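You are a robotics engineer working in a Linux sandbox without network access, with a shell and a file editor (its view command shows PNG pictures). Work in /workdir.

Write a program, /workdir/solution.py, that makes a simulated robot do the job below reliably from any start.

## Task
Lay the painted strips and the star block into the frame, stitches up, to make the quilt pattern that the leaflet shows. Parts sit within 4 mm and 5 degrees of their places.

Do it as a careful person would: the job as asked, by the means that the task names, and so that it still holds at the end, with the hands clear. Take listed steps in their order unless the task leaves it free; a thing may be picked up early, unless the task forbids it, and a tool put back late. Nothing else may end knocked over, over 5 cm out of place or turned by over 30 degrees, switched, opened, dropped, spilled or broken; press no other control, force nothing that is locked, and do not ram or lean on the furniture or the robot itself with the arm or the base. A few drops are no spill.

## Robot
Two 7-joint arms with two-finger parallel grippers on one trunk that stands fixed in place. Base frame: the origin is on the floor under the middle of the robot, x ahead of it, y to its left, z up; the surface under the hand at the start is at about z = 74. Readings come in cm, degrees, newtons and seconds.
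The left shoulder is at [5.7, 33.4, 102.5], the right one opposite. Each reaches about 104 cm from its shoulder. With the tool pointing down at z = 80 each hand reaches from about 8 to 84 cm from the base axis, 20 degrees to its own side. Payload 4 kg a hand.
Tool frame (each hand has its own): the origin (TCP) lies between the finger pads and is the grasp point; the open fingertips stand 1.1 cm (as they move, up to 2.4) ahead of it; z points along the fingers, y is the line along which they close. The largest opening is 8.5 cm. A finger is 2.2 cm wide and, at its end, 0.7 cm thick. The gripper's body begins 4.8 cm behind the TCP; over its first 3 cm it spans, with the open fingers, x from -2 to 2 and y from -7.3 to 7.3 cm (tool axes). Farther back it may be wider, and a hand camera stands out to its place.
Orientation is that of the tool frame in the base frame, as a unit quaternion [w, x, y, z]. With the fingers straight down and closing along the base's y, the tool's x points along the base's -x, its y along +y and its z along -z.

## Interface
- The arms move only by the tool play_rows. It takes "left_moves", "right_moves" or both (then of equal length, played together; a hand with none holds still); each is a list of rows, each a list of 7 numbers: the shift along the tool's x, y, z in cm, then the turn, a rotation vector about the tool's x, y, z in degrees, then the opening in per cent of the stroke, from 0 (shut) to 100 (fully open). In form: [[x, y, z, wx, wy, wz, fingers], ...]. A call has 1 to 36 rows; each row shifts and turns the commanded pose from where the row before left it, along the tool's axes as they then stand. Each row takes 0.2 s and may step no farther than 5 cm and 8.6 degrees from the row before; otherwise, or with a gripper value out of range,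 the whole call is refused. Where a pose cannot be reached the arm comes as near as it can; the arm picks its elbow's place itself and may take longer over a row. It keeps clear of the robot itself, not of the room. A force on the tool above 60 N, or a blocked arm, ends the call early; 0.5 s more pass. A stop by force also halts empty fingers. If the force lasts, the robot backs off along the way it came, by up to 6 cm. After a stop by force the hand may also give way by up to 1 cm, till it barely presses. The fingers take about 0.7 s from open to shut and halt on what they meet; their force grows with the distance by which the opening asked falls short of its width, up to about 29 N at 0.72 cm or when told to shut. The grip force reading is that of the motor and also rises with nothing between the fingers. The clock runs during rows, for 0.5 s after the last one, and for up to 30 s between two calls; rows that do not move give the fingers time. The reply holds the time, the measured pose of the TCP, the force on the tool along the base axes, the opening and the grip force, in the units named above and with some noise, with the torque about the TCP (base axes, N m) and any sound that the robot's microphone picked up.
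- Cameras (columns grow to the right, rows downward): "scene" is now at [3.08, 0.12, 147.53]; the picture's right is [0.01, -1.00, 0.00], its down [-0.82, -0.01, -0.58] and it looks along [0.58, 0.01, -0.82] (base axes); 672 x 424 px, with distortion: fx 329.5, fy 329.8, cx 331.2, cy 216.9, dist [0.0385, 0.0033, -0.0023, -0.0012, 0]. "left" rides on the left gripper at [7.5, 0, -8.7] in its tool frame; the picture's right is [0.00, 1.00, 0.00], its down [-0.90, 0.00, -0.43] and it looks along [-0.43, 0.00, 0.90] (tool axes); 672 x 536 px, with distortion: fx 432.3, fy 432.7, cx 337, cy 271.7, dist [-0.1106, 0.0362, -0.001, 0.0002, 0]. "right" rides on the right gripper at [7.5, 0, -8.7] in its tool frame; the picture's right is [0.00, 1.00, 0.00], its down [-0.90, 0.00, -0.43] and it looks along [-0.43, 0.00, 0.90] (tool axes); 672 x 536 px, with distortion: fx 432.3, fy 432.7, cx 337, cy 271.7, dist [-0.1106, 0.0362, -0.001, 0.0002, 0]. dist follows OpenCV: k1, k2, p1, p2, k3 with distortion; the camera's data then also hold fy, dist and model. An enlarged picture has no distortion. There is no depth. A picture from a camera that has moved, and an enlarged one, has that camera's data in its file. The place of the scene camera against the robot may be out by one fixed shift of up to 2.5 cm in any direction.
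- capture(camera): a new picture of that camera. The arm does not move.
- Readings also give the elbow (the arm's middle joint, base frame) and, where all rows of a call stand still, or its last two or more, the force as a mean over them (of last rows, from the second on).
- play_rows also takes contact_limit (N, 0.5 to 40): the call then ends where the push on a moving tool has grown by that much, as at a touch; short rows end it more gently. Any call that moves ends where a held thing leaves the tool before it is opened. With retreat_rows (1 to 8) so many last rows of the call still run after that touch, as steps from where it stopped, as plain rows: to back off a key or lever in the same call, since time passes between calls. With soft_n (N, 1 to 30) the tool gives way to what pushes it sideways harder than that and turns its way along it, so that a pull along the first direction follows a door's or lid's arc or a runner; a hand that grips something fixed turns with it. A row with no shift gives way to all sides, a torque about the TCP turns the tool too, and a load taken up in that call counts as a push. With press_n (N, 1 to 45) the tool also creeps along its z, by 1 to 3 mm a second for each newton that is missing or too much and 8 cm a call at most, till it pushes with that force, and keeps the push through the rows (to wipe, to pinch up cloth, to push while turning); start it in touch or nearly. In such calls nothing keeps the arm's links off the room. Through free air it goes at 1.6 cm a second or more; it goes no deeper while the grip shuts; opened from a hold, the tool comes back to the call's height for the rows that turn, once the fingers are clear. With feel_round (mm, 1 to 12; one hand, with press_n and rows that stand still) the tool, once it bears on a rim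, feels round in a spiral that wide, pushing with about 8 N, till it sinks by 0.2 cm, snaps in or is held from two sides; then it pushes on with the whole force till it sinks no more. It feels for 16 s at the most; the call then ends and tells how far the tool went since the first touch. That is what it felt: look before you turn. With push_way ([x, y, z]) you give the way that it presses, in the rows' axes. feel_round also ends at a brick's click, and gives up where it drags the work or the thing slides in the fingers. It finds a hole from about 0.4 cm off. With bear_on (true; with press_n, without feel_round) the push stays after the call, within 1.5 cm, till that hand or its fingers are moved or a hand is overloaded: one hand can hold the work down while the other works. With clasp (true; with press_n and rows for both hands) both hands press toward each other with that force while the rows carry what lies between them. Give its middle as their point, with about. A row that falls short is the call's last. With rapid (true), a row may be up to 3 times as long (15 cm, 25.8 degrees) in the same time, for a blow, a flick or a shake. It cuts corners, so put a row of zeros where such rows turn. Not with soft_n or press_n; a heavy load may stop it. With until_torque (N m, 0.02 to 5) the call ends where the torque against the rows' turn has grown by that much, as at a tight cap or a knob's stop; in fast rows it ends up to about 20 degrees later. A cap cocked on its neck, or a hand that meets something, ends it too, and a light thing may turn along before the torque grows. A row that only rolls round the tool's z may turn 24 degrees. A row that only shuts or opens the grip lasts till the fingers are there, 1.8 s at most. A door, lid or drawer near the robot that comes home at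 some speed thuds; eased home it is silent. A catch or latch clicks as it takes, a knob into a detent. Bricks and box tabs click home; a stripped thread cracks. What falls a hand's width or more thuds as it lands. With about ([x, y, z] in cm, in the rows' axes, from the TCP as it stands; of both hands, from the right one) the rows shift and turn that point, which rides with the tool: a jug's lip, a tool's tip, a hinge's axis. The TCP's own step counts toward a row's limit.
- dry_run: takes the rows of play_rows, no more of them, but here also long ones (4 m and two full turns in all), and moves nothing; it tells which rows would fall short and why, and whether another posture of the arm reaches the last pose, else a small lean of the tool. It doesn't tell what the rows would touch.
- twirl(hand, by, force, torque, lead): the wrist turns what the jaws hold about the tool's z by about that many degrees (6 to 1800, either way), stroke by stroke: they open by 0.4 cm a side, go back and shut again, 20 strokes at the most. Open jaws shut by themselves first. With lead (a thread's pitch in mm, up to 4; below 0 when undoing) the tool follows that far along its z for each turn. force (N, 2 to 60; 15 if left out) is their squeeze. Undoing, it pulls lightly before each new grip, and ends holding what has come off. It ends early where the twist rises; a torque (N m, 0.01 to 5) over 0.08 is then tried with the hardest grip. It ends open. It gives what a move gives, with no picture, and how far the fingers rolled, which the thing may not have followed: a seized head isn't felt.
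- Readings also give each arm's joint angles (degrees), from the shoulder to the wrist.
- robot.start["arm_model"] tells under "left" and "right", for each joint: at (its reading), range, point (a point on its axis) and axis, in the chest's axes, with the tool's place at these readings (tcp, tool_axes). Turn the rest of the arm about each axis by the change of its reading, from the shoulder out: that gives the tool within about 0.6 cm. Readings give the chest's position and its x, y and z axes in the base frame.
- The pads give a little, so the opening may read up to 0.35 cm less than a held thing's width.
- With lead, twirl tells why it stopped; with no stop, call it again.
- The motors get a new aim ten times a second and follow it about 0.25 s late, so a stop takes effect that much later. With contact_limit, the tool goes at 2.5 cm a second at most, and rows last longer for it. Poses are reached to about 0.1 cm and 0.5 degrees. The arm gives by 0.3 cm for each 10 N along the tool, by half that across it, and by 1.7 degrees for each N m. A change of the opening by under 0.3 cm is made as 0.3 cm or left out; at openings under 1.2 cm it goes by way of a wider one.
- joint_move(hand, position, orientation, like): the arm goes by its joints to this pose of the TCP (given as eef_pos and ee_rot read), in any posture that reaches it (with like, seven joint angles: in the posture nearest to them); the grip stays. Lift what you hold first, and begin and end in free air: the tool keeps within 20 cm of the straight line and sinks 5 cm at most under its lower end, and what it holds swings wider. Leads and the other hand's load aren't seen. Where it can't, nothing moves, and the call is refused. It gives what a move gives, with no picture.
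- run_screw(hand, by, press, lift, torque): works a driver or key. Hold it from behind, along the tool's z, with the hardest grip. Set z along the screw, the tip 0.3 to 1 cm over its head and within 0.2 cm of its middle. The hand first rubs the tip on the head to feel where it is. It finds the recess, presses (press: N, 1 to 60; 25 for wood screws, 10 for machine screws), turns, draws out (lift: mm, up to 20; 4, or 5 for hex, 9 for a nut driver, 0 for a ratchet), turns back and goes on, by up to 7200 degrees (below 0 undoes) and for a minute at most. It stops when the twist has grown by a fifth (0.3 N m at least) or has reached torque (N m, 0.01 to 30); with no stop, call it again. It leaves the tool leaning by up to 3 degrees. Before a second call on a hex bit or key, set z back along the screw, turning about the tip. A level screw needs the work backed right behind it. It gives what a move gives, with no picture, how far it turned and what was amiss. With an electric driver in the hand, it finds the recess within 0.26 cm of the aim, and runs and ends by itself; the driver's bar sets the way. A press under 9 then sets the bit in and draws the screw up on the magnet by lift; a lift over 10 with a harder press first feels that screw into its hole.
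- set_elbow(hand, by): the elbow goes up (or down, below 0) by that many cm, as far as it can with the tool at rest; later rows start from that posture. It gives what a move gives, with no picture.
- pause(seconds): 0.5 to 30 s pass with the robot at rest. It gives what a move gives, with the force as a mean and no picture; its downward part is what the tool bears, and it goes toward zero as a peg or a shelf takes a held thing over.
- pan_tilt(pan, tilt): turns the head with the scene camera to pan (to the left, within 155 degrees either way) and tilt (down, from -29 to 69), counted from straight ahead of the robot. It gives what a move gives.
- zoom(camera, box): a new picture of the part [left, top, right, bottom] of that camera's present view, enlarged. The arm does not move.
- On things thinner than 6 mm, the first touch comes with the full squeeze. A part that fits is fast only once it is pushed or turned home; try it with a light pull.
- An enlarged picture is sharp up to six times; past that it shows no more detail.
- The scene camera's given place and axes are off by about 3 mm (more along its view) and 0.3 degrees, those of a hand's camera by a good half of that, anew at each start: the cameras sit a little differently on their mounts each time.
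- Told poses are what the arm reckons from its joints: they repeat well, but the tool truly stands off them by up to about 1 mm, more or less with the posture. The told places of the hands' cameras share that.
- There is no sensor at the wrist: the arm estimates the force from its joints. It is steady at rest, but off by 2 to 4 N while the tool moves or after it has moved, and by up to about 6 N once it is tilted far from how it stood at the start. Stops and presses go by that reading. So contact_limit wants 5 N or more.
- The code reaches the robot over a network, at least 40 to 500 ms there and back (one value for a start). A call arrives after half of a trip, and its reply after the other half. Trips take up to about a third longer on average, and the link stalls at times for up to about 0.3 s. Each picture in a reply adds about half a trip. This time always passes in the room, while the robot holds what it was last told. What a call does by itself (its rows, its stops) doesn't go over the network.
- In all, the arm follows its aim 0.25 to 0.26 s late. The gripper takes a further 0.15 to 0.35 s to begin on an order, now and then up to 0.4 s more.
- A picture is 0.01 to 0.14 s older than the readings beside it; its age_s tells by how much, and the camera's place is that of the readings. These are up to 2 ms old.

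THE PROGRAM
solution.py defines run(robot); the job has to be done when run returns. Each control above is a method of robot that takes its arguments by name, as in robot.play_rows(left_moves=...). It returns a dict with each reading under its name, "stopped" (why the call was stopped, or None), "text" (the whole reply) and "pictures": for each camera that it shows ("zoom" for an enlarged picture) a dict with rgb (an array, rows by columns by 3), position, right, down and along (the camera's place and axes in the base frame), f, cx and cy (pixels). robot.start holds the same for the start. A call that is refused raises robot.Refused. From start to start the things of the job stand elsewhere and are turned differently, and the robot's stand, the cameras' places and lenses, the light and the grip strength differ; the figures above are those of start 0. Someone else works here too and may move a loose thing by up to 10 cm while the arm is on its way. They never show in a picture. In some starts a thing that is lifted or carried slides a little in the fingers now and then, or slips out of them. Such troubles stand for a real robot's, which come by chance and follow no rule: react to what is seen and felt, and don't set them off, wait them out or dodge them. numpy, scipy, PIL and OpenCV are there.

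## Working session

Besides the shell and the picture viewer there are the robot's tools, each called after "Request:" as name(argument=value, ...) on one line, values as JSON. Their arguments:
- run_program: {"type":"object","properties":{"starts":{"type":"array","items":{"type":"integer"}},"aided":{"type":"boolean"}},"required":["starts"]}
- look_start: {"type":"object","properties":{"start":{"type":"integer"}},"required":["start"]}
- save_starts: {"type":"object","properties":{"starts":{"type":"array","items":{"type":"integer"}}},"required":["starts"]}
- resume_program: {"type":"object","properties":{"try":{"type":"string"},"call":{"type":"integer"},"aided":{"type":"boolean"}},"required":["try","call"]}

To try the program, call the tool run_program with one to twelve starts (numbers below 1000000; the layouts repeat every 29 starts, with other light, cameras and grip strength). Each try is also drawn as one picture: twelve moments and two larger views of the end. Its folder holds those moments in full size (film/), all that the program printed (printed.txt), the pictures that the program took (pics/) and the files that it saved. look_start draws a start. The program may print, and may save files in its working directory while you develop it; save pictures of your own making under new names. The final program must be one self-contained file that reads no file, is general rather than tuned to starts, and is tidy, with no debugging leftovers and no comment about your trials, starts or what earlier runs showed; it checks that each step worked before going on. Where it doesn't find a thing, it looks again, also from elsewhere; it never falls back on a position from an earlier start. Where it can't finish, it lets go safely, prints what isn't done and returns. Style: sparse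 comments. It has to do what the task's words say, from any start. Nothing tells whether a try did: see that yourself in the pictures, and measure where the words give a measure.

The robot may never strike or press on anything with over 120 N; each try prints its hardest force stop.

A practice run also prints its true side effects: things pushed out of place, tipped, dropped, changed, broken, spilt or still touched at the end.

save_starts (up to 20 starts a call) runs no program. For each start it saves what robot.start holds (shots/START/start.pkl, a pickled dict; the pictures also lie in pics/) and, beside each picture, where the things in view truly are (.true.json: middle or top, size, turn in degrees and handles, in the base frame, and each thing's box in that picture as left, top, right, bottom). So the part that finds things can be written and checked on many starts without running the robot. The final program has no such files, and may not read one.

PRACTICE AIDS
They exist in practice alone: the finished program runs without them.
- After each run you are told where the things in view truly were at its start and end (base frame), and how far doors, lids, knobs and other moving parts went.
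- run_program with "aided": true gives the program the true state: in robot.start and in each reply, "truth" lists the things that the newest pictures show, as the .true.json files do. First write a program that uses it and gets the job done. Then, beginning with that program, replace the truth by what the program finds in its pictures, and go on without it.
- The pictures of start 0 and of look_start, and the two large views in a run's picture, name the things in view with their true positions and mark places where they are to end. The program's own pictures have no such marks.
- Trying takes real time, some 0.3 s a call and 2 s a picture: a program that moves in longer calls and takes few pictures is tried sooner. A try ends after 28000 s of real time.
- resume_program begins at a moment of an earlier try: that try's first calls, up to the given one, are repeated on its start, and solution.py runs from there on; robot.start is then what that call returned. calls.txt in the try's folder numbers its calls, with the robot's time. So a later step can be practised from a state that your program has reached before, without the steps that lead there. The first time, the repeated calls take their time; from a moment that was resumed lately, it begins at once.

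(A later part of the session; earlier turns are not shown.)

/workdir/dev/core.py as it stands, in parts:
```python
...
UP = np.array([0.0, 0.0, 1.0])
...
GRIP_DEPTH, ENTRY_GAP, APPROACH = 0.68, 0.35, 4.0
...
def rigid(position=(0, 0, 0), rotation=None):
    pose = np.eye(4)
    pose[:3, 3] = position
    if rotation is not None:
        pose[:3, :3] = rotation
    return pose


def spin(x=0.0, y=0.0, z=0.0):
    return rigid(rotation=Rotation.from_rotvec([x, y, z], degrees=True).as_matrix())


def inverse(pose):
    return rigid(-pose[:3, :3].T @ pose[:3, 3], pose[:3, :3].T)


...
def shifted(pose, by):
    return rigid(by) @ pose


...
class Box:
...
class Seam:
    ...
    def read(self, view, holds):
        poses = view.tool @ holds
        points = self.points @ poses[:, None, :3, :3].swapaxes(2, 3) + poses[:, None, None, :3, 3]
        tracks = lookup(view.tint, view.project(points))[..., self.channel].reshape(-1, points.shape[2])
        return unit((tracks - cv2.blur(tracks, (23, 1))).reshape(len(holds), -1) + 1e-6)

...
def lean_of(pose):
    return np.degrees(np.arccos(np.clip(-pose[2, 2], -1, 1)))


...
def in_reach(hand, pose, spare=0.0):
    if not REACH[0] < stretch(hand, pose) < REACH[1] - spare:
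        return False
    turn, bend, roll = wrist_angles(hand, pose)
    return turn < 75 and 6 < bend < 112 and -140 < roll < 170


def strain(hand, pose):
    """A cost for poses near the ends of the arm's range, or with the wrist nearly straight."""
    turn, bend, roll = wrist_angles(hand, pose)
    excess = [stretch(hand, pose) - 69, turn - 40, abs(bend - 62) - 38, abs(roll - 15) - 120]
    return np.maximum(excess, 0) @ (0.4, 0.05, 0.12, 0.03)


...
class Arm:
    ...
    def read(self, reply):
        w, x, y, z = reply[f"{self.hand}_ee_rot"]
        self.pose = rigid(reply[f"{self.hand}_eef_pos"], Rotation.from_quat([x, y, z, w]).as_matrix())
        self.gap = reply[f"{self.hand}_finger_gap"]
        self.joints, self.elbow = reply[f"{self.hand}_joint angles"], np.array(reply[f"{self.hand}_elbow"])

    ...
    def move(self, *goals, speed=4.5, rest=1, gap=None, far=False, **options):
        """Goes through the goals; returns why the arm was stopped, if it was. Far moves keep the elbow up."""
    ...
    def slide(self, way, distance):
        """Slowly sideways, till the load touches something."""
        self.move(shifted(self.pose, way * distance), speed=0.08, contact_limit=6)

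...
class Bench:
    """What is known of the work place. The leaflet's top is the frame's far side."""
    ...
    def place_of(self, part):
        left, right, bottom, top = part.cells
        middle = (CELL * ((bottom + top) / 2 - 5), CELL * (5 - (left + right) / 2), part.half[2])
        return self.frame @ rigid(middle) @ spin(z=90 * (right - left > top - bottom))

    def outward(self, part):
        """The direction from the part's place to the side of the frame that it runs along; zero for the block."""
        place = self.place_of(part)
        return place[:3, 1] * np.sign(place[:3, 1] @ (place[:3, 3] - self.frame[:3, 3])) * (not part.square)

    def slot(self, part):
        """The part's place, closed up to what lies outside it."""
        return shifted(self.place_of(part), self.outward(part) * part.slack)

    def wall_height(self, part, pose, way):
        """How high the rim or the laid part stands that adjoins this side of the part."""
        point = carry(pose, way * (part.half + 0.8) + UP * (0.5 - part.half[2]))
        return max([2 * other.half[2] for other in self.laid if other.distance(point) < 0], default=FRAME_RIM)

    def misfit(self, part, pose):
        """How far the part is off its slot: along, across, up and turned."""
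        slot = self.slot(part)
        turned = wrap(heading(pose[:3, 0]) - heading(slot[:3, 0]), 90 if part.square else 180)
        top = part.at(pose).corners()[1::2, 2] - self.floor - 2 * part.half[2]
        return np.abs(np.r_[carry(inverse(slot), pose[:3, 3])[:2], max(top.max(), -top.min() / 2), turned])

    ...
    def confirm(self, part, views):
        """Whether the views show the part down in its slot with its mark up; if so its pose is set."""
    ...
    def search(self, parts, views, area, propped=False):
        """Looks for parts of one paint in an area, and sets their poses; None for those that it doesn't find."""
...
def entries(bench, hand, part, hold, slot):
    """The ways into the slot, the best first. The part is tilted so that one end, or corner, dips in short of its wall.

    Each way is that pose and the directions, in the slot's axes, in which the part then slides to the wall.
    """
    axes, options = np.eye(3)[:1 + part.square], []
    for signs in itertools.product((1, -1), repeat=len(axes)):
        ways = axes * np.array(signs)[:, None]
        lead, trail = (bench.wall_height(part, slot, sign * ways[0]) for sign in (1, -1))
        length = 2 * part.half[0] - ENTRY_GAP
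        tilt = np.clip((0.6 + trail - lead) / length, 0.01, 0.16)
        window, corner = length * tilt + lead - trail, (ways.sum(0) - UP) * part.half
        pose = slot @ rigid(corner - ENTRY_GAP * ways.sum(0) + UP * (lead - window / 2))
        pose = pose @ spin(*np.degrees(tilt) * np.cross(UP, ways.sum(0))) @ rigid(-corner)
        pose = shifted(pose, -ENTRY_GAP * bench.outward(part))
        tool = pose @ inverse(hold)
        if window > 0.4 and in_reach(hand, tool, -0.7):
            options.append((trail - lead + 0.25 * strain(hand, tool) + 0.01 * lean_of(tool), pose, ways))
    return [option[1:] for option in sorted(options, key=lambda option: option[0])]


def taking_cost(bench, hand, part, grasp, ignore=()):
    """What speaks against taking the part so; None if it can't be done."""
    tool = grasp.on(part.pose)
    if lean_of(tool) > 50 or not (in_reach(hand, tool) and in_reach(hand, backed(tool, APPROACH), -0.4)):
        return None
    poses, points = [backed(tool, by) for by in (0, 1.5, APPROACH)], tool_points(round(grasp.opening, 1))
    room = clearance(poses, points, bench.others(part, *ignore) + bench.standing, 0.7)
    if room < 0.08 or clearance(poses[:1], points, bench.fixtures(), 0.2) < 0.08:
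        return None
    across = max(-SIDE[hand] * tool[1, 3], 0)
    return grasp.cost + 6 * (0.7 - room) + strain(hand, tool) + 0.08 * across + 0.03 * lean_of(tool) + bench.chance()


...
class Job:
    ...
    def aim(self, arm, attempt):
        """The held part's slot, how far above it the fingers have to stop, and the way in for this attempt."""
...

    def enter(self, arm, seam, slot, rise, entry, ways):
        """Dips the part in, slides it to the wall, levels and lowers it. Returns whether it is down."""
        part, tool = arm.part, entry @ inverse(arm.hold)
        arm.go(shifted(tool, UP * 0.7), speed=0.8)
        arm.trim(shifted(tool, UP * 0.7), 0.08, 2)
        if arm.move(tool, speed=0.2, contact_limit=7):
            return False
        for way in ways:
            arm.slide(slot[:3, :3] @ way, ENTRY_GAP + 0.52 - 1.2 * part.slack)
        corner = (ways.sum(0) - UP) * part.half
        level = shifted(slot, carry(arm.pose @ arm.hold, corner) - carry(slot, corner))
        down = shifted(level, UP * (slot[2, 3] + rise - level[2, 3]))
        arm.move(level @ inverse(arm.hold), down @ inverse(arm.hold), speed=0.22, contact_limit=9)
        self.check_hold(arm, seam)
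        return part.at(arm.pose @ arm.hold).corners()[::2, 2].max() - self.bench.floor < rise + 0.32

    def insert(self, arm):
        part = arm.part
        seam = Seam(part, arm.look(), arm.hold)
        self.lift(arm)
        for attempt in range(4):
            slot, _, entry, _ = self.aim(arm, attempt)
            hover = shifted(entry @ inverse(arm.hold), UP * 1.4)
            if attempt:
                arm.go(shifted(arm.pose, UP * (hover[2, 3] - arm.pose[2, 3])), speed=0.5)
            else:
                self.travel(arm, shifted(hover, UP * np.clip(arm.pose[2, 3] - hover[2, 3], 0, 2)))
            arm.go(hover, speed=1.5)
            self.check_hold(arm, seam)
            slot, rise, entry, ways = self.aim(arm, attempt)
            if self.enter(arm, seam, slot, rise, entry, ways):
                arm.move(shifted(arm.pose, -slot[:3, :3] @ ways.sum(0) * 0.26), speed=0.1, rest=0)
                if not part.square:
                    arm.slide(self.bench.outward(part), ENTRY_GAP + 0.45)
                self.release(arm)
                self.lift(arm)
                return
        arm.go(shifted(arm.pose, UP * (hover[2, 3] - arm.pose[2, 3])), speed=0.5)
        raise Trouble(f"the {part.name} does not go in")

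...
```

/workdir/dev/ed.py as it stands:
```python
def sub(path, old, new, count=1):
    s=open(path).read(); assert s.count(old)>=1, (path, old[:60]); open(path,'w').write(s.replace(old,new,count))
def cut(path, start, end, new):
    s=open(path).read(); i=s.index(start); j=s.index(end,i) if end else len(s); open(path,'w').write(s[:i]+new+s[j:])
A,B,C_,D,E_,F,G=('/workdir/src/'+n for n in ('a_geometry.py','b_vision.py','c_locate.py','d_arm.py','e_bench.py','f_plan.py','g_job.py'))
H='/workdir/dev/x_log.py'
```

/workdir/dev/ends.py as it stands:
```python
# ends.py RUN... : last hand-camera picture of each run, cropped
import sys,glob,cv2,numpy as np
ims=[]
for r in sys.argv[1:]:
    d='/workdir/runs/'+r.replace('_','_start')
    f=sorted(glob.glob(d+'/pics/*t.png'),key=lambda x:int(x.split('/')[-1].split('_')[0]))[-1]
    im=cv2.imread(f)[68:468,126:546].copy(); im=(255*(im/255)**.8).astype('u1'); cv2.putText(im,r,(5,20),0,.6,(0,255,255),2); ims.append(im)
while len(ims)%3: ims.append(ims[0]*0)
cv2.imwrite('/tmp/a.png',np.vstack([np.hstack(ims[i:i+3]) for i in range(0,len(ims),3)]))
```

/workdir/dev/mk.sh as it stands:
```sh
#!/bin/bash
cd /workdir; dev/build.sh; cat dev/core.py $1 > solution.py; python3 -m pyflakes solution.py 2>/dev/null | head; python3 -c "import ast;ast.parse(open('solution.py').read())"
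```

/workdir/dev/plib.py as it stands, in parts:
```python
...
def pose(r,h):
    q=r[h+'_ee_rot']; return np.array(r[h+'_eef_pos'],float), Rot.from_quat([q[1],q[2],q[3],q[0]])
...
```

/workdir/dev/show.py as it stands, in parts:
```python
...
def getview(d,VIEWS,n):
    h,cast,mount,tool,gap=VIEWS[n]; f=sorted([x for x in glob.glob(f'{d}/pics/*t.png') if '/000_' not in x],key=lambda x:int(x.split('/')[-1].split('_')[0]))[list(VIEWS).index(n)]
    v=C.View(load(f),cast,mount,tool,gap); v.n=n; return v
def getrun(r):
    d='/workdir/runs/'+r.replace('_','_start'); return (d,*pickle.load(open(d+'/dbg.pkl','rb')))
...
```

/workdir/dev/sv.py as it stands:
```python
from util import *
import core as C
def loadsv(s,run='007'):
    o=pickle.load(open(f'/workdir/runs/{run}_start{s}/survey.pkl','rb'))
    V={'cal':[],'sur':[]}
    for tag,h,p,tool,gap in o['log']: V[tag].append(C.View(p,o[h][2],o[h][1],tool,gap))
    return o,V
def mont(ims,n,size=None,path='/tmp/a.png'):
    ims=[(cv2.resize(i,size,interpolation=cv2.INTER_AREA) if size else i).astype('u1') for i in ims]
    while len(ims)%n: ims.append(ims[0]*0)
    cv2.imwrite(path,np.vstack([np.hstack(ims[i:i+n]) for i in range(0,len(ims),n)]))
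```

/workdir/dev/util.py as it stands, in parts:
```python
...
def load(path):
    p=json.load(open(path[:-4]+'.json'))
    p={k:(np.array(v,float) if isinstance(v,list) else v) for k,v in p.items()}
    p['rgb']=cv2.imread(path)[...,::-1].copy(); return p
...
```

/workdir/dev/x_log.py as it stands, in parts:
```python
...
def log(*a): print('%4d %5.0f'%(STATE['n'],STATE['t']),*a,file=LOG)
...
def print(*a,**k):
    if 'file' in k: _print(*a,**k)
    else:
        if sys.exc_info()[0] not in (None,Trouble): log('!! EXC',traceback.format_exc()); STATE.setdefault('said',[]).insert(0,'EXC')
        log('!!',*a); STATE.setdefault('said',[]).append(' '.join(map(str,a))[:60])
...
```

```bash
cd /workdir && cat > dev/chk.sh <<'EOF'
#!/bin/bash
# chk.sh 016 : notable log lines
for d in /workdir/runs/$1_start*; do echo "== ${d##*start}"; grep -E '!!|STOP|UNWIND|entered False|confirm False|set_aside|close_up|hand_over|SOUND' $d/log.txt | awk '!($1<90 && /STOP/) && !(/STOP/ && /held thing/)' | sed 's/stopped in row//; s/; the commanded pose.*//; s/the force on the tool changed by as much as was asked/force/' | cut -c1-150; done
EOF
chmod +x dev/chk.sh; dev/chk.sh 016; python3 dev/ends.py 016_116 016_117 016_118 016_119 016_120 016_122
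```

```text
== 116
 220   444 hand_over short yellow strip
 782  1564 !! All parts lie in the frame.
== 117
 534   936 hand_over short orange strip
 671  1179   close_up short brown strip 0.23
 817  1448 !! All parts lie in the frame.
== 118
  17    37    UNWIND left
 266   449 !! Setback: the right arm  5 (right hand): the held thing left the tool
 279   469 hand_over long green strip
 641  1091 !! Setback: the left arm  4 (left hand): the held thing left the tool
 790  1344 !! Setback: the short white strip is not where it was.
 870  1489 !! All parts lie in the frame.
== 119
 304   520 !! Setback: the right arm  5 (right hand): the held thing left the tool
 329   566 hand_over short green strip
 367   641 hand_over short green strip
 716  1242 set_aside short brown strip
 745  1289 !! Setback: the left arm  6 (left hand): the held thing left the tool
 934  1638 !! All parts lie in the frame.
== 120
 747  1288 !! All parts lie in the frame.
== 122
 496   951 set_aside long orange strip
 731  1404   confirm False long green strip [0.36 0.32] [0.02 0.02 0.14] fit 0.96 mark None
 773  1485 !! All parts lie in the frame.
```

View /tmp/a.png

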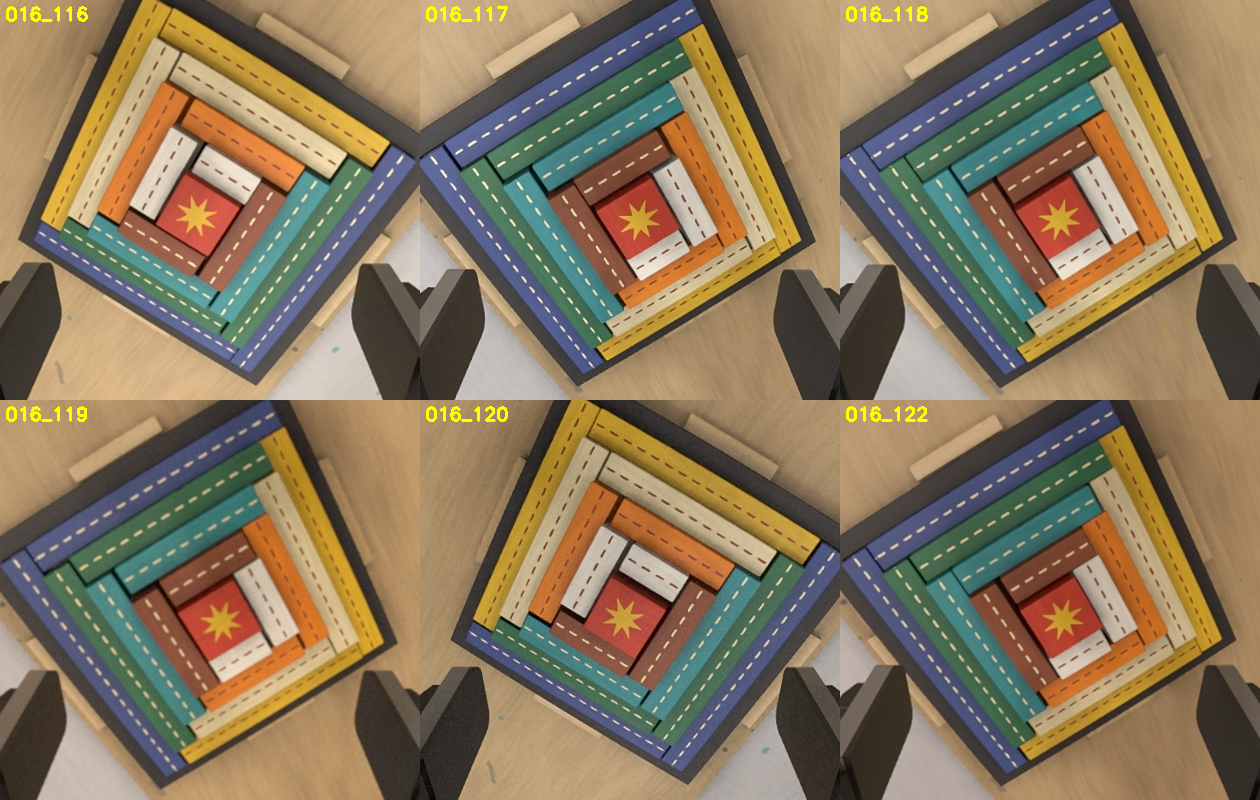

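```bash
cd /workdir && python3 -c "
import json
j=json.load(open('shots/0/pics/000_scene.true.json')); print(j.keys()); print(j['things'][0]); print([t['name'] for t in j['things']])
"; ls runs/016_start116/pics | head -24; ls pics start0 start0/pics | head -30
```

```text
dict_keys(['time_s', 'things'])
{'name': 'short white strip', 'centre': [35.7, 15.6, 75.7], 'size': [3.6, 1.8, 3.4], 'yaw': -58.0, 'tilt': 0, 'foot_top_z': [74.0, 77.4], 'box': [257, 267, 277, 286]}
['short white strip', 'long white strip', 'short brown strip', 'short orange strip', 'long brown strip', 'long orange strip', 'short teal strip', 'short cream strip', 'long teal strip', 'long cream strip', 'short green strip', 'short yellow strip', 'long green strip', 'long yellow strip', 'short blue strip', 'long blue strip']
000_left.json
000_left.png
000_right.json
000_right.png
000_scene.json
000_scene.png
012_scene.json
012_scene.png
016_left.json
016_left.png
020_left.json
020_left.png
025_left.json
025_left.png
030_left.json
030_left.png
035_left.json
035_left.png
048_left.json
048_left.png
051_left.json
051_left.png
054_left.json
054_left.png
pics:

start0:
pics

start0/pics:
000_left.json
000_left.png
000_right.json
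000_right.png
000_scene.json
000_scene.png
```

```bash
cd /workdir && python3 -c "
import cv2,numpy as np
a=cv2.imread('runs/016_start116/pics/035_left.png'); print(a.shape)
a=cv2.resize(cv2.rotate(a,cv2.ROTATE_180),None,fx=1.5,fy=1.5,interpolation=cv2.INTER_CUBIC)
b=cv2.imread(sorted(__import__('glob').glob('runs/016_start116/film/11_*'))[0]); print(b.shape)
h,w=b.shape[:2]; b=cv2.resize(b[int(h*.2):int(h*.62),int(w*.36):int(w*.62)],(536,804*536//536*1),interpolation=cv2.INTER_CUBIC) if 0 else cv2.resize(b[int(h*.12):int(h*.66),int(w*.36):int(w*.62)],(600,804),interpolation=cv2.INTER_CUBIC)
cv2.imwrite('/tmp/a.png',np.hstack([a,b]))
"
```

```text
(536, 672, 3)
(400, 640, 3)
```

View /tmp/a.png

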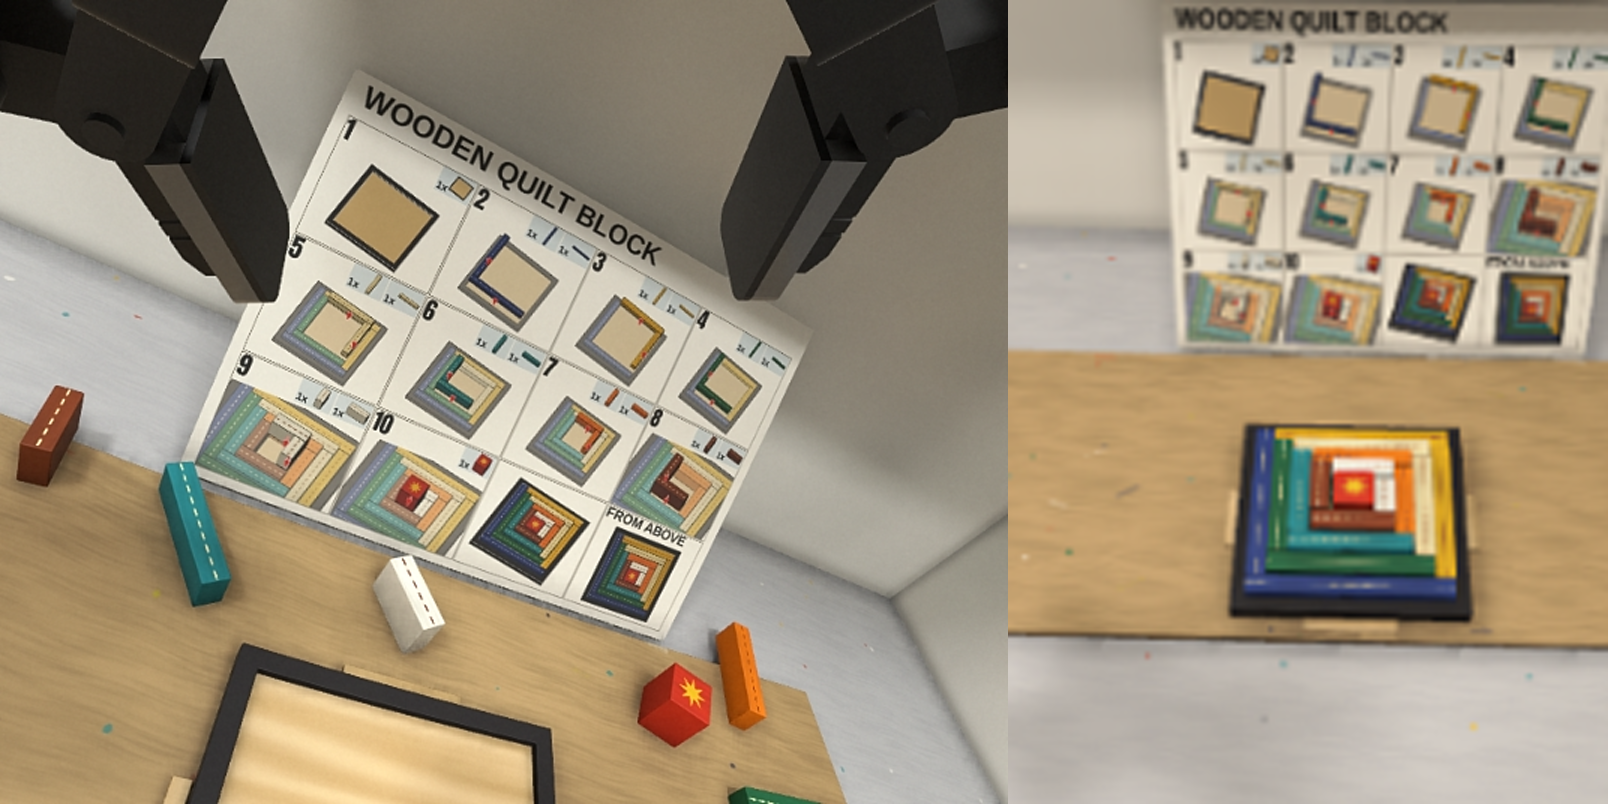

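```bash
cd /workdir/dev && cat > t_end.py <<'EOF'
from show import *
for r in sys.argv[1:]:
    d,VIEWS,SNAPS,st=getrun(r); s0=list(st.values())[0]
    B=C.Bench(s0['frame'],C.Box(*s0['board']),[],None)
    s=[s for s in SNAPS if s['tag']=='review'][-1]; V=[getview(d,VIEWS,n) for n in s['views']]
    for p in B.parts: p.pose=s['parts'][p.name]
    B.laid=B.parts[:]; ok=[B.confirm(p,V) for p in B.parts]
    E=np.array([(p.pose-B.place_of(p))[:2,3] for p in B.parts]); c=np.array([(E[0,0]+E[2,0])/2,(E[1,1]+E[3,1])/2])
    n=np.linalg.norm(E,axis=1); m=np.linalg.norm(E-c,axis=1)
    print(r,all(ok),'frame',B.frame[:2,3].round(2),'shift',c.round(2),'| vs start: %.2f %s'%(n.max(),B.parts[n.argmax()].name),'| vs now: %.2f %s'%(m.max(),B.parts[m.argmax()].name),'| star',(E[-1]-c).round(2),'yaw %.1f'%max(B.misfit(p,p.pose)[3] for p in B.parts))
EOF
python3 t_end.py 015_100 015_111 015_94 015_113 015_112 015_108 016_116 016_117 016_118 016_119 016_120 016_122 014_63 014_66 014_68 014_70 014_76 014_78
```

```text
015_100 True frame [63.1   4.56] shift [ 0.08 -0.14] | vs start: 0.30 short white strip | vs now: 0.19 long brown strip | star [0.   0.13] yaw 0.4
015_111 True frame [63.09 -5.34] shift [-0.11  0.23] | vs start: 0.41 long white strip | vs now: 0.34 long brown strip | star [ 0.15 -0.17] yaw 0.5
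015_94 True frame [58.04 -5.4 ] shift [0.02 0.05] | vs start: 0.33 long white strip | vs now: 0.28 long white strip | star [-0.01 -0.08] yaw 0.4
015_113 True frame [58.11  9.57] shift [ 0.03 -0.07] | vs start: 0.22 short white strip | vs now: 0.21 short brown strip | star [0.03 0.1 ] yaw 0.4
015_112 True frame [58.08  4.57] shift [ 0.05 -0.02] | vs start: 0.23 long white strip | vs now: 0.24 short brown strip | star [-0.04  0.09] yaw 0.5
015_108 True frame [58.15 -5.33] shift [ 0.06 -0.08] | vs start: 0.24 long white strip | vs now: 0.19 long brown strip | star [-0.01  0.11] yaw 0.2
016_116 True frame [58.17 -0.38] shift [0.11 0.08] | vs start: 0.30 short brown strip | vs now: 0.25 short white strip | star [-0.07 -0.14] yaw 0.4
016_117 True frame [58.1   4.57] shift [-0.01  0.04] | vs start: 0.27 short brown strip | vs now: 0.24 short brown strip | star [-0.    0.01] yaw 0.2
016_118 True frame [63.09  4.56] shift [ 0.04 -0.09] | vs start: 0.24 short white strip | vs now: 0.22 long brown strip | star [-0.05  0.06] yaw 0.4
016_119 True frame [58.09  4.65] shift [-0.03 -0.06] | vs start: 0.26 long brown strip | vs now: 0.21 long white strip | star [-0.    0.08] yaw 0.3
016_120 True frame [58.08  4.59] shift [ 0.01 -0.06] | vs start: 0.30 long white strip | vs now: 0.26 long white strip | star [0.06 0.05] yaw 0.5
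016_122 True frame [ 63.02 -10.38] shift [-0.05 -0.06] | vs start: 0.21 long brown strip | vs now: 0.28 long white strip | star [0.1  0.04] yaw 0.3
014_63 True frame [63.04 -0.34] shift [-0.15 -0.03] | vs start: 0.37 long brown strip | vs now: 0.23 short brown strip | star [ 0.01 -0.04] yaw 0.2
014_66 True frame [63.13 -0.44] shift [ 0.08 -0.03] | vs start: 0.23 long white strip | vs now: 0.26 long brown strip | star [-0.    0.13] yaw 0.2
014_68 True frame [63.08  4.64] shift [-0.01  0.11] | vs start: 0.37 short brown strip | vs now: 0.27 short brown strip | star [-0.09  0.11] yaw 0.2
014_70 True frame [63.11 -0.38] shift [-0.09 -0.02] | vs start: 0.28 long brown strip | vs now: 0.19 long brown strip | star [-0.02  0.15] yaw 0.9
014_76 True frame [68.04 -0.44] shift [ 0.06 -0.03] | vs start: 0.26 short white strip | vs now: 0.28 short white strip | star [ 0.04 -0.19] yaw 0.3
014_78 True frame [63.13 -0.39] shift [-0.16  0.08] | vs start: 0.38 long brown strip | vs now: 0.20 long brown strip | star [-0.06  0.1 ] yaw 0.3
```

```bash
cd /workdir/dev && cat > t_along.py <<'EOF'
from show import *
import re,collections
R=collections.defaultdict(list)
num=lambda s:np.array([float(x) for x in s.split()])
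for r in sys.argv[1:]:
    d,VIEWS,SNAPS,st=getrun(r); s0=list(st.values())[0]
    B=C.Bench(s0['frame'],C.Box(*s0['board']),[],None); P={p.name:p for p in B.parts}
    s=[s for s in SNAPS if s['tag']=='review'][-1]; V=[getview(d,VIEWS,n) for n in s['views']]
    for p in B.parts: p.pose=s['parts'][p.name]
    B.laid=B.parts[:]; [B.confirm(p,V) for p in B.parts]
    E={p.name:(p.pose-B.place_of(p))[:3,3] for p in B.parts}; e=list(E.values()); c=np.array([(e[0][0]+e[2][0])/2,(e[1][1]+e[3][1])/2,0])
    rec={}
    for l in open(d+'/log.txt'):
        m=re.search(r'pick (.*) (left|right) G',l)
        if m: name=m[1]; ev=[]
        m=re.search(r'slid \[(.*?)\] \[(.*?)\] -> \[(.*?)\] (\w+)',l)
        if m: ev.append(('s',num(m[1]),num(m[2]),num(m[3]),m[4]))
        m=re.search(r'entered True \[(.*?)\]',l)
        if m: ev.append(('e',num(m[1]))); rec[name]=ev
    for name,ev in rec.items():
        p=P[name]
        if p.square: continue
        i=[k for k,x in enumerate(ev) if x[0]=='e'][-1]; sg=ev[i-1][1][0]; out=ev[i+1]
        # slot y axis vs outward tells which way round the slot was
        way=np.cross(B.outward(p)*out[1][1],C.UP)*sg
        R[name].append((ev[i-1][3][0]*sg,ev[i][1][0]*sg,out[2][0]*sg,out[3][0]*sg,(E[name]-c)@way,(E[name]-c)@B.outward(p),ev[i-1][4]=='stop'))
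print('wall, down, backed, pushed | final along (frame), across, stop share')
for k,v in R.items():
    v=np.array(v,float); print('%20s'%k,'%.2f'%P[k].slack,v.mean(0).round(2),v.std(0)[:6].round(2))
EOF
python3 t_along.py 015_100 015_111 015_94 015_113 015_112 015_108 016_116 016_117 016_118 016_119 016_120 016_122
```

```text
wall, down, backed, pushed | final along (frame), across, stop share
     long blue strip 0.06 [ 0.2   0.17  0.1   0.07 -0.01  0.06  0.33] [0.05 0.07 0.14 0.17 0.04 0.01]
    short blue strip 0.06 [0.27 0.25 0.2  0.14 0.05 0.05 0.  ] [0.05 0.06 0.04 0.04 0.06 0.01]
   long yellow strip 0.06 [0.27 0.25 0.22 0.19 0.06 0.06 0.  ] [0.04 0.04 0.05 0.05 0.04 0.01]
  short yellow strip 0.06 [ 0.27  0.2   0.15  0.12 -0.01  0.05  0.25] [0.05 0.05 0.1  0.1  0.07 0.01]
    long green strip 0.10 [0.26 0.18 0.12 0.1  0.01 0.1  0.17] [0.05 0.04 0.09 0.1  0.05 0.02]
   short green strip 0.10 [0.3  0.27 0.16 0.12 0.01 0.09 0.  ] [0.05 0.07 0.04 0.04 0.06 0.01]
    long cream strip 0.10 [0.31 0.29 0.17 0.1  0.04 0.09 0.  ] [0.06 0.05 0.06 0.04 0.06 0.01]
   short cream strip 0.10 [0.37 0.27 0.18 0.13 0.04 0.08 0.  ] [0.05 0.05 0.05 0.04 0.04 0.02]
     long teal strip 0.14 [0.28 0.24 0.16 0.06 0.05 0.13 0.  ] [0.08 0.04 0.04 0.04 0.07 0.01]
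    short teal strip 0.14 [ 0.33  0.31  0.13  0.13 -0.01  0.13  0.  ] [0.03 0.03 0.06 0.05 0.05 0.01]
   long orange strip 0.14 [0.31 0.28 0.12 0.13 0.07 0.14 0.  ] [0.03 0.04 0.07 0.06 0.07 0.01]
  short orange strip 0.14 [0.4  0.25 0.09 0.07 0.01 0.12 0.08] [0.05 0.06 0.11 0.1  0.09 0.01]
    long brown strip 0.18 [0.41 0.22 0.11 0.05 0.01 0.18 0.  ] [0.03 0.05 0.05 0.03 0.12 0.02]
   short brown strip 0.18 [0.32 0.29 0.07 0.07 0.01 0.18 0.  ] [0.06 0.1  0.05 0.05 0.1  0.02]
    long white strip 0.18 [0.3  0.28 0.05 0.07 0.04 0.16 0.  ] [0.04 0.04 0.03 0.06 0.11 0.04]
   short white strip 0.18 [0.54 0.23 0.06 0.   0.02 0.14 0.  ] [0.05 0.05 0.07 0.07 0.09 0.03]
```

```bash
cd /workdir/dev && cat > t_star.py <<'EOF'
from show import *
import re
for r in sys.argv[1:]:
    d,VIEWS,SNAPS,st=getrun(r); s0=list(st.values())[0]
    B=C.Bench(s0['frame'],C.Box(*s0['board']),[],None); print(r)
    revs={len(s['laid'])+1:s for s in SNAPS if s['tag']=='review'}
    for k in (16,17):
        s=revs[k]; V=[getview(d,VIEWS,n) for n in s['views']]
        for p in B.parts: p.pose=s['parts'][p.name]
        B.laid=B.parts[:k]; [B.confirm(p,V) for p in B.laid]
        E=np.array([(p.pose-B.place_of(p))[:2,3] for p in B.laid]); c=np.array([(E[0,0]+E[2,0])/2,(E[1,1]+E[3,1])/2])
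        print('  ',k,c.round(2),*[(e-c).round(2) for e in E[12:]])
    L=open(d+'/log.txt').read().split('pick star block')[-1].split('\n')
    for l in L:
        if 'slid' in l: print('     ',re.sub(r'\s+',' ',l[12:]))
EOF
python3 t_star.py 015_100 015_111 015_94 015_113 016_116 016_117 016_120 016_122
```

```text
015_100
   16 [ 0.08 -0.06] [-0.19 -0.06] [-0.03  0.17] [0.1  0.06] [-0.   -0.19]
   17 [ 0.08 -0.14] [-0.18 -0.06] [-0.03  0.18] [0.18 0.08] [-0.08 -0.16] [0.   0.13]
       slid [ 1. -0.] [0.03 0.01 3.68] -> [ 0.6 -0.01 3.65 9.54 9.12 -0.02] free F [-0.7, 0.6, 1.5]
       slid [ 0. -1.] [ 0.6 -0.01 3.65] -> [ 0.6 -0.58 3.64 9.43 8.89 -0.02] free F [1.0, 0.2, -0.2]
015_111
   16 [ 0.09 -0.09] [-0.16  0.  ] [0.06 0.19] [ 0.14 -0.06] [-0.09 -0.18]
   17 [-0.11  0.23] [-0.13 -0.31] [0.15 0.16] [0.15 0.18] [ 0.17 -0.14] [ 0.15 -0.17]
       slid [-1. 0.] [-0.06 -0. 3.62] -> [-0.65 0.09 3.71 -8.85 -9.29 0.16] free F [0.3, 0.5, -0.5]
       slid [-0. 1.] [-0.65 0.09 3.71] -> [-0.64 0.7 3.7 -8.85 -9.41 0.27] free F [-0.9, 0.0, -0.9]
015_94
   16 [0.   0.05] [-0.16  0.09] [-0.09  0.11] [ 0.19 -0.  ] [-0.06 -0.11]
   17 [0.02 0.05] [-0.18  0.1 ] [-0.12  0.19] [0.18 0.22] [-0.08 -0.11] [-0.01 -0.08]
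       slid [ 1. -0.] [ 0.07 -0.05 3.59] -> [ 0.61 -0.05 3.63 -9.07 9.3 0.08] free F [-1.7, 0.1, -0.1]
       slid [-0. 1.] [ 0.61 -0.05 3.63] -> [ 0.67 0.54 3.63 -9.18 9.19 0.08] free F [-2.4, -0.8, -0.4]
015_113
   16 [ 0.05 -0.08] [-0.18 -0.03] [0.09 0.19] [0.09 0.05] [-0.08 -0.14]
   17 [ 0.03 -0.07] [-0.18 -0.02] [-0.07  0.2 ] [ 0.05 -0.04] [-0.08 -0.15] [0.03 0.1 ]
       slid [1. 0.] [ 0.08 -0. 3.72] -> [ 0.56 0.02 3.7 -9.3 9.18 0.27] free F [1.0, -0.9, 1.0]
       slid [0. 1.] [0.56 0.02 3.7 ] -> [ 0.65 0.62 3.69 -9.3 9.18 -0.19] free F [2.2, 0.0, 0.1]
016_116
   16 [0.1  0.09] [-0.2  -0.06] [0.05 0.16] [0.14 0.01] [-0.21 -0.16]
   17 [0.11 0.08] [-0.2  -0.06] [0.07 0.16] [ 0.16 -0.05] [-0.19 -0.16] [-0.07 -0.14]
       slid [ 1. -0.] [ 0.04 -0.09 3.72] -> [ 0.59 -0.03 3.71 9.18 9.07 -0.19] free F [-0.4, 1.3, -0.1]
       slid [ 0. -1.] [ 0.59 -0.03 3.71] -> [ 0.63 -0.64 3.68 9.3 9.19 -0.08] free F [0.6, 2.7, 0.2]
016_117
   16 [-0.01  0.01] [-0.19 -0.07] [0.1  0.13] [ 0.15 -0.04] [-0.08 -0.16]
   17 [-0.01  0.04] [-0.2  -0.05] [-0.18  0.16] [ 0.15 -0.06] [-0.07 -0.17] [-0.    0.01]
       slid [1. 0.] [-0.04 0.02 3.63] -> [ 0.53 -0.02 3.65 -9.2 9.64 -0.44] free F [0.5, -2.1, -3.0]
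       slid [0. 1.] [ 0.53 -0.02 3.65] -> [ 0.58 0.6 3.65 -9.2 9.64 -0.44] free F [0.3, -2.0, -2.8]
016_120
   16 [ 0.07 -0.06] [-0.14 -0.1 ] [-0.04  0.18] [ 0.18 -0.01] [-0.09 -0.18]
   17 [ 0.01 -0.06] [-0.14 -0.11] [-0.03  0.19] [ 0.22 -0.14] [-0.03 -0.2 ] [0.06 0.05]
       slid [ 1. -0.] [0.06 0.01 3.68] -> [0.58 0.03 3.66 8.85 9.4 0.18] free F [0.8, -0.1, -2.9]
       slid [ 0. -1.] [0.58 0.03 3.66] -> [ 0.66 -0.63 3.66 8.85 9.4 0.18] free F [1.6, 0.2, -2.0]
016_122
   16 [-0.08 -0.09] [-0.15  0.11] [0.11 0.17] [ 0.19 -0.04] [ 0.04 -0.12]
   17 [-0.05 -0.06] [-0.16  0.11] [0.1  0.17] [0.19 0.21] [-0.07 -0.09] [0.1  0.04]
       slid [ 1. -0.] [0.09 0.08 3.64] -> [ 0.6 0.06 3.6 -9.1 9. 0.29] free F [-4.9, -0.6, -0.1]
       slid [-0. 1.] [0.6 0.06 3.6 ] -> [ 0.69 0.55 3.6 -9.21 9. 0.17] free F [-1.6, -2.4, 0.4]
```

```bash
cd /workdir/dev && python3 - <<'EOF'
from ed import *
cut(F,"    Each way is that pose and the directions","def taking_cost(",'''    Each way is that pose and the direction, in the slot's axes, in which the part then slides to the wall.
    """
    options = []
    for along, across in itertools.product((1, -1), (1, -1) if part.square else (0,)):
        way = np.array([along, across, 0])
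        lead, trail = (bench.wall_height(part, slot, way * (sign, 0, 0)) for sign in (1, -1))
        length = 2 * part.half[0] - ENTRY_GAP
        tilt = np.clip((0.6 + trail - lead) / length, 0.01, 0.16)
        window, corner = length * tilt + lead - trail, (way - UP) * part.half
        pose = slot @ rigid(corner - ENTRY_GAP * way + UP * (lead - window / 2))
        pose = pose @ spin(*np.degrees(tilt) * np.cross(UP, way)) @ rigid(-corner)
        pose = shifted(pose, -ENTRY_GAP * bench.outward(part))
        tool = pose @ inverse(hold)
        if window > 0.4 and in_reach(hand, tool, -0.7):
            options.append((trail - lead + 0.25 * strain(hand, tool) + 0.01 * lean_of(tool), pose, way))
    return [option[1:] for option in sorted(options, key=lambda option: option[0])]


''')
sub(G,"def enter(self, arm, seam, slot, rise, entry, ways):","def enter(self, arm, seam, slot, rise, entry, way):")
sub(G,'''        for way in ways:
            arm.slide(slot[:3, :3] @ way, ENTRY_GAP + 0.52 - 1.2 * part.slack)
        corner = (ways.sum(0) - UP) * part.half
''','''        arm.slide(slot[:3, :3] @ way, ENTRY_GAP + 0.52 - 1.2 * part.slack)
        corner = (way - UP) * part.half
''')
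sub(G,'''            slot, rise, entry, ways = self.aim(arm, attempt)
            if self.enter(arm, seam, slot, rise, entry, ways):
                arm.move(shifted(arm.pose, -slot[:3, :3] @ ways.sum(0) * 0.26), speed=0.1, rest=0)
''','''            slot, rise, entry, way = self.aim(arm, attempt)
            if self.enter(arm, seam, slot, rise, entry, way):
                arm.move(shifted(arm.pose, -slot[:3, :3] @ way * 0.26), speed=0.1, rest=0)
''')
EOF
./build.sh; grep -n 'ways' core.py; python3 lint.py 120; timeout 300 python3 fake.py 0 9 11 | cut -c1-120; ./mk.sh dev/x_log.py
```

```text
449:            sideways = np.linspace(-0.42, 0.42, 15)[:, None] * (pose[:3, :3] @ across)
450:            light = lookup(view.tint, view.project(points[:, None] + sideways))[..., 2]
539:def spread_of(pose, sideways, up, yaw, tilt):
542:    return np.r_[np.where(upright, up, sideways), np.where(upright, yaw, tilt)]
562:    """The best of the ways in which the part can lie near the seed: on the first level, or propped on things."""
849:        """Slowly sideways, till the load touches something."""
1122:    """Of the ways round in which a held part fits its slot, the one that the hand does best; with its cost."""
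1137:    """The ways into the slot, the best first. The part is tilted so that one end, or corner, dips in short of its wall.
1229:        points, boxes, ways = self.outline(arm, gap or 0.0), self.obstacles(arm), []
1235:            ways.append((clearance(arm.route(way, 2.0), points, boxes, 1.0), way))
1236:            if ways[-1][0] >= need:
1238:        arm.go(*max(ways, key=lambda option: option[0])[1], gap=gap, far=True)
1677 lines; >120: 0 >130: 0 max 120
9 laid 17 S t 979 calls 512 elb 42 wall 8 inspect long teal strip slant [0.0, 0.19, 0.33] (10s)
11 laid 17  t 978 calls 504 elb 36 wall 11 inspect short cream strip slant [0.19, 0.19, 0.19] (9s)
```

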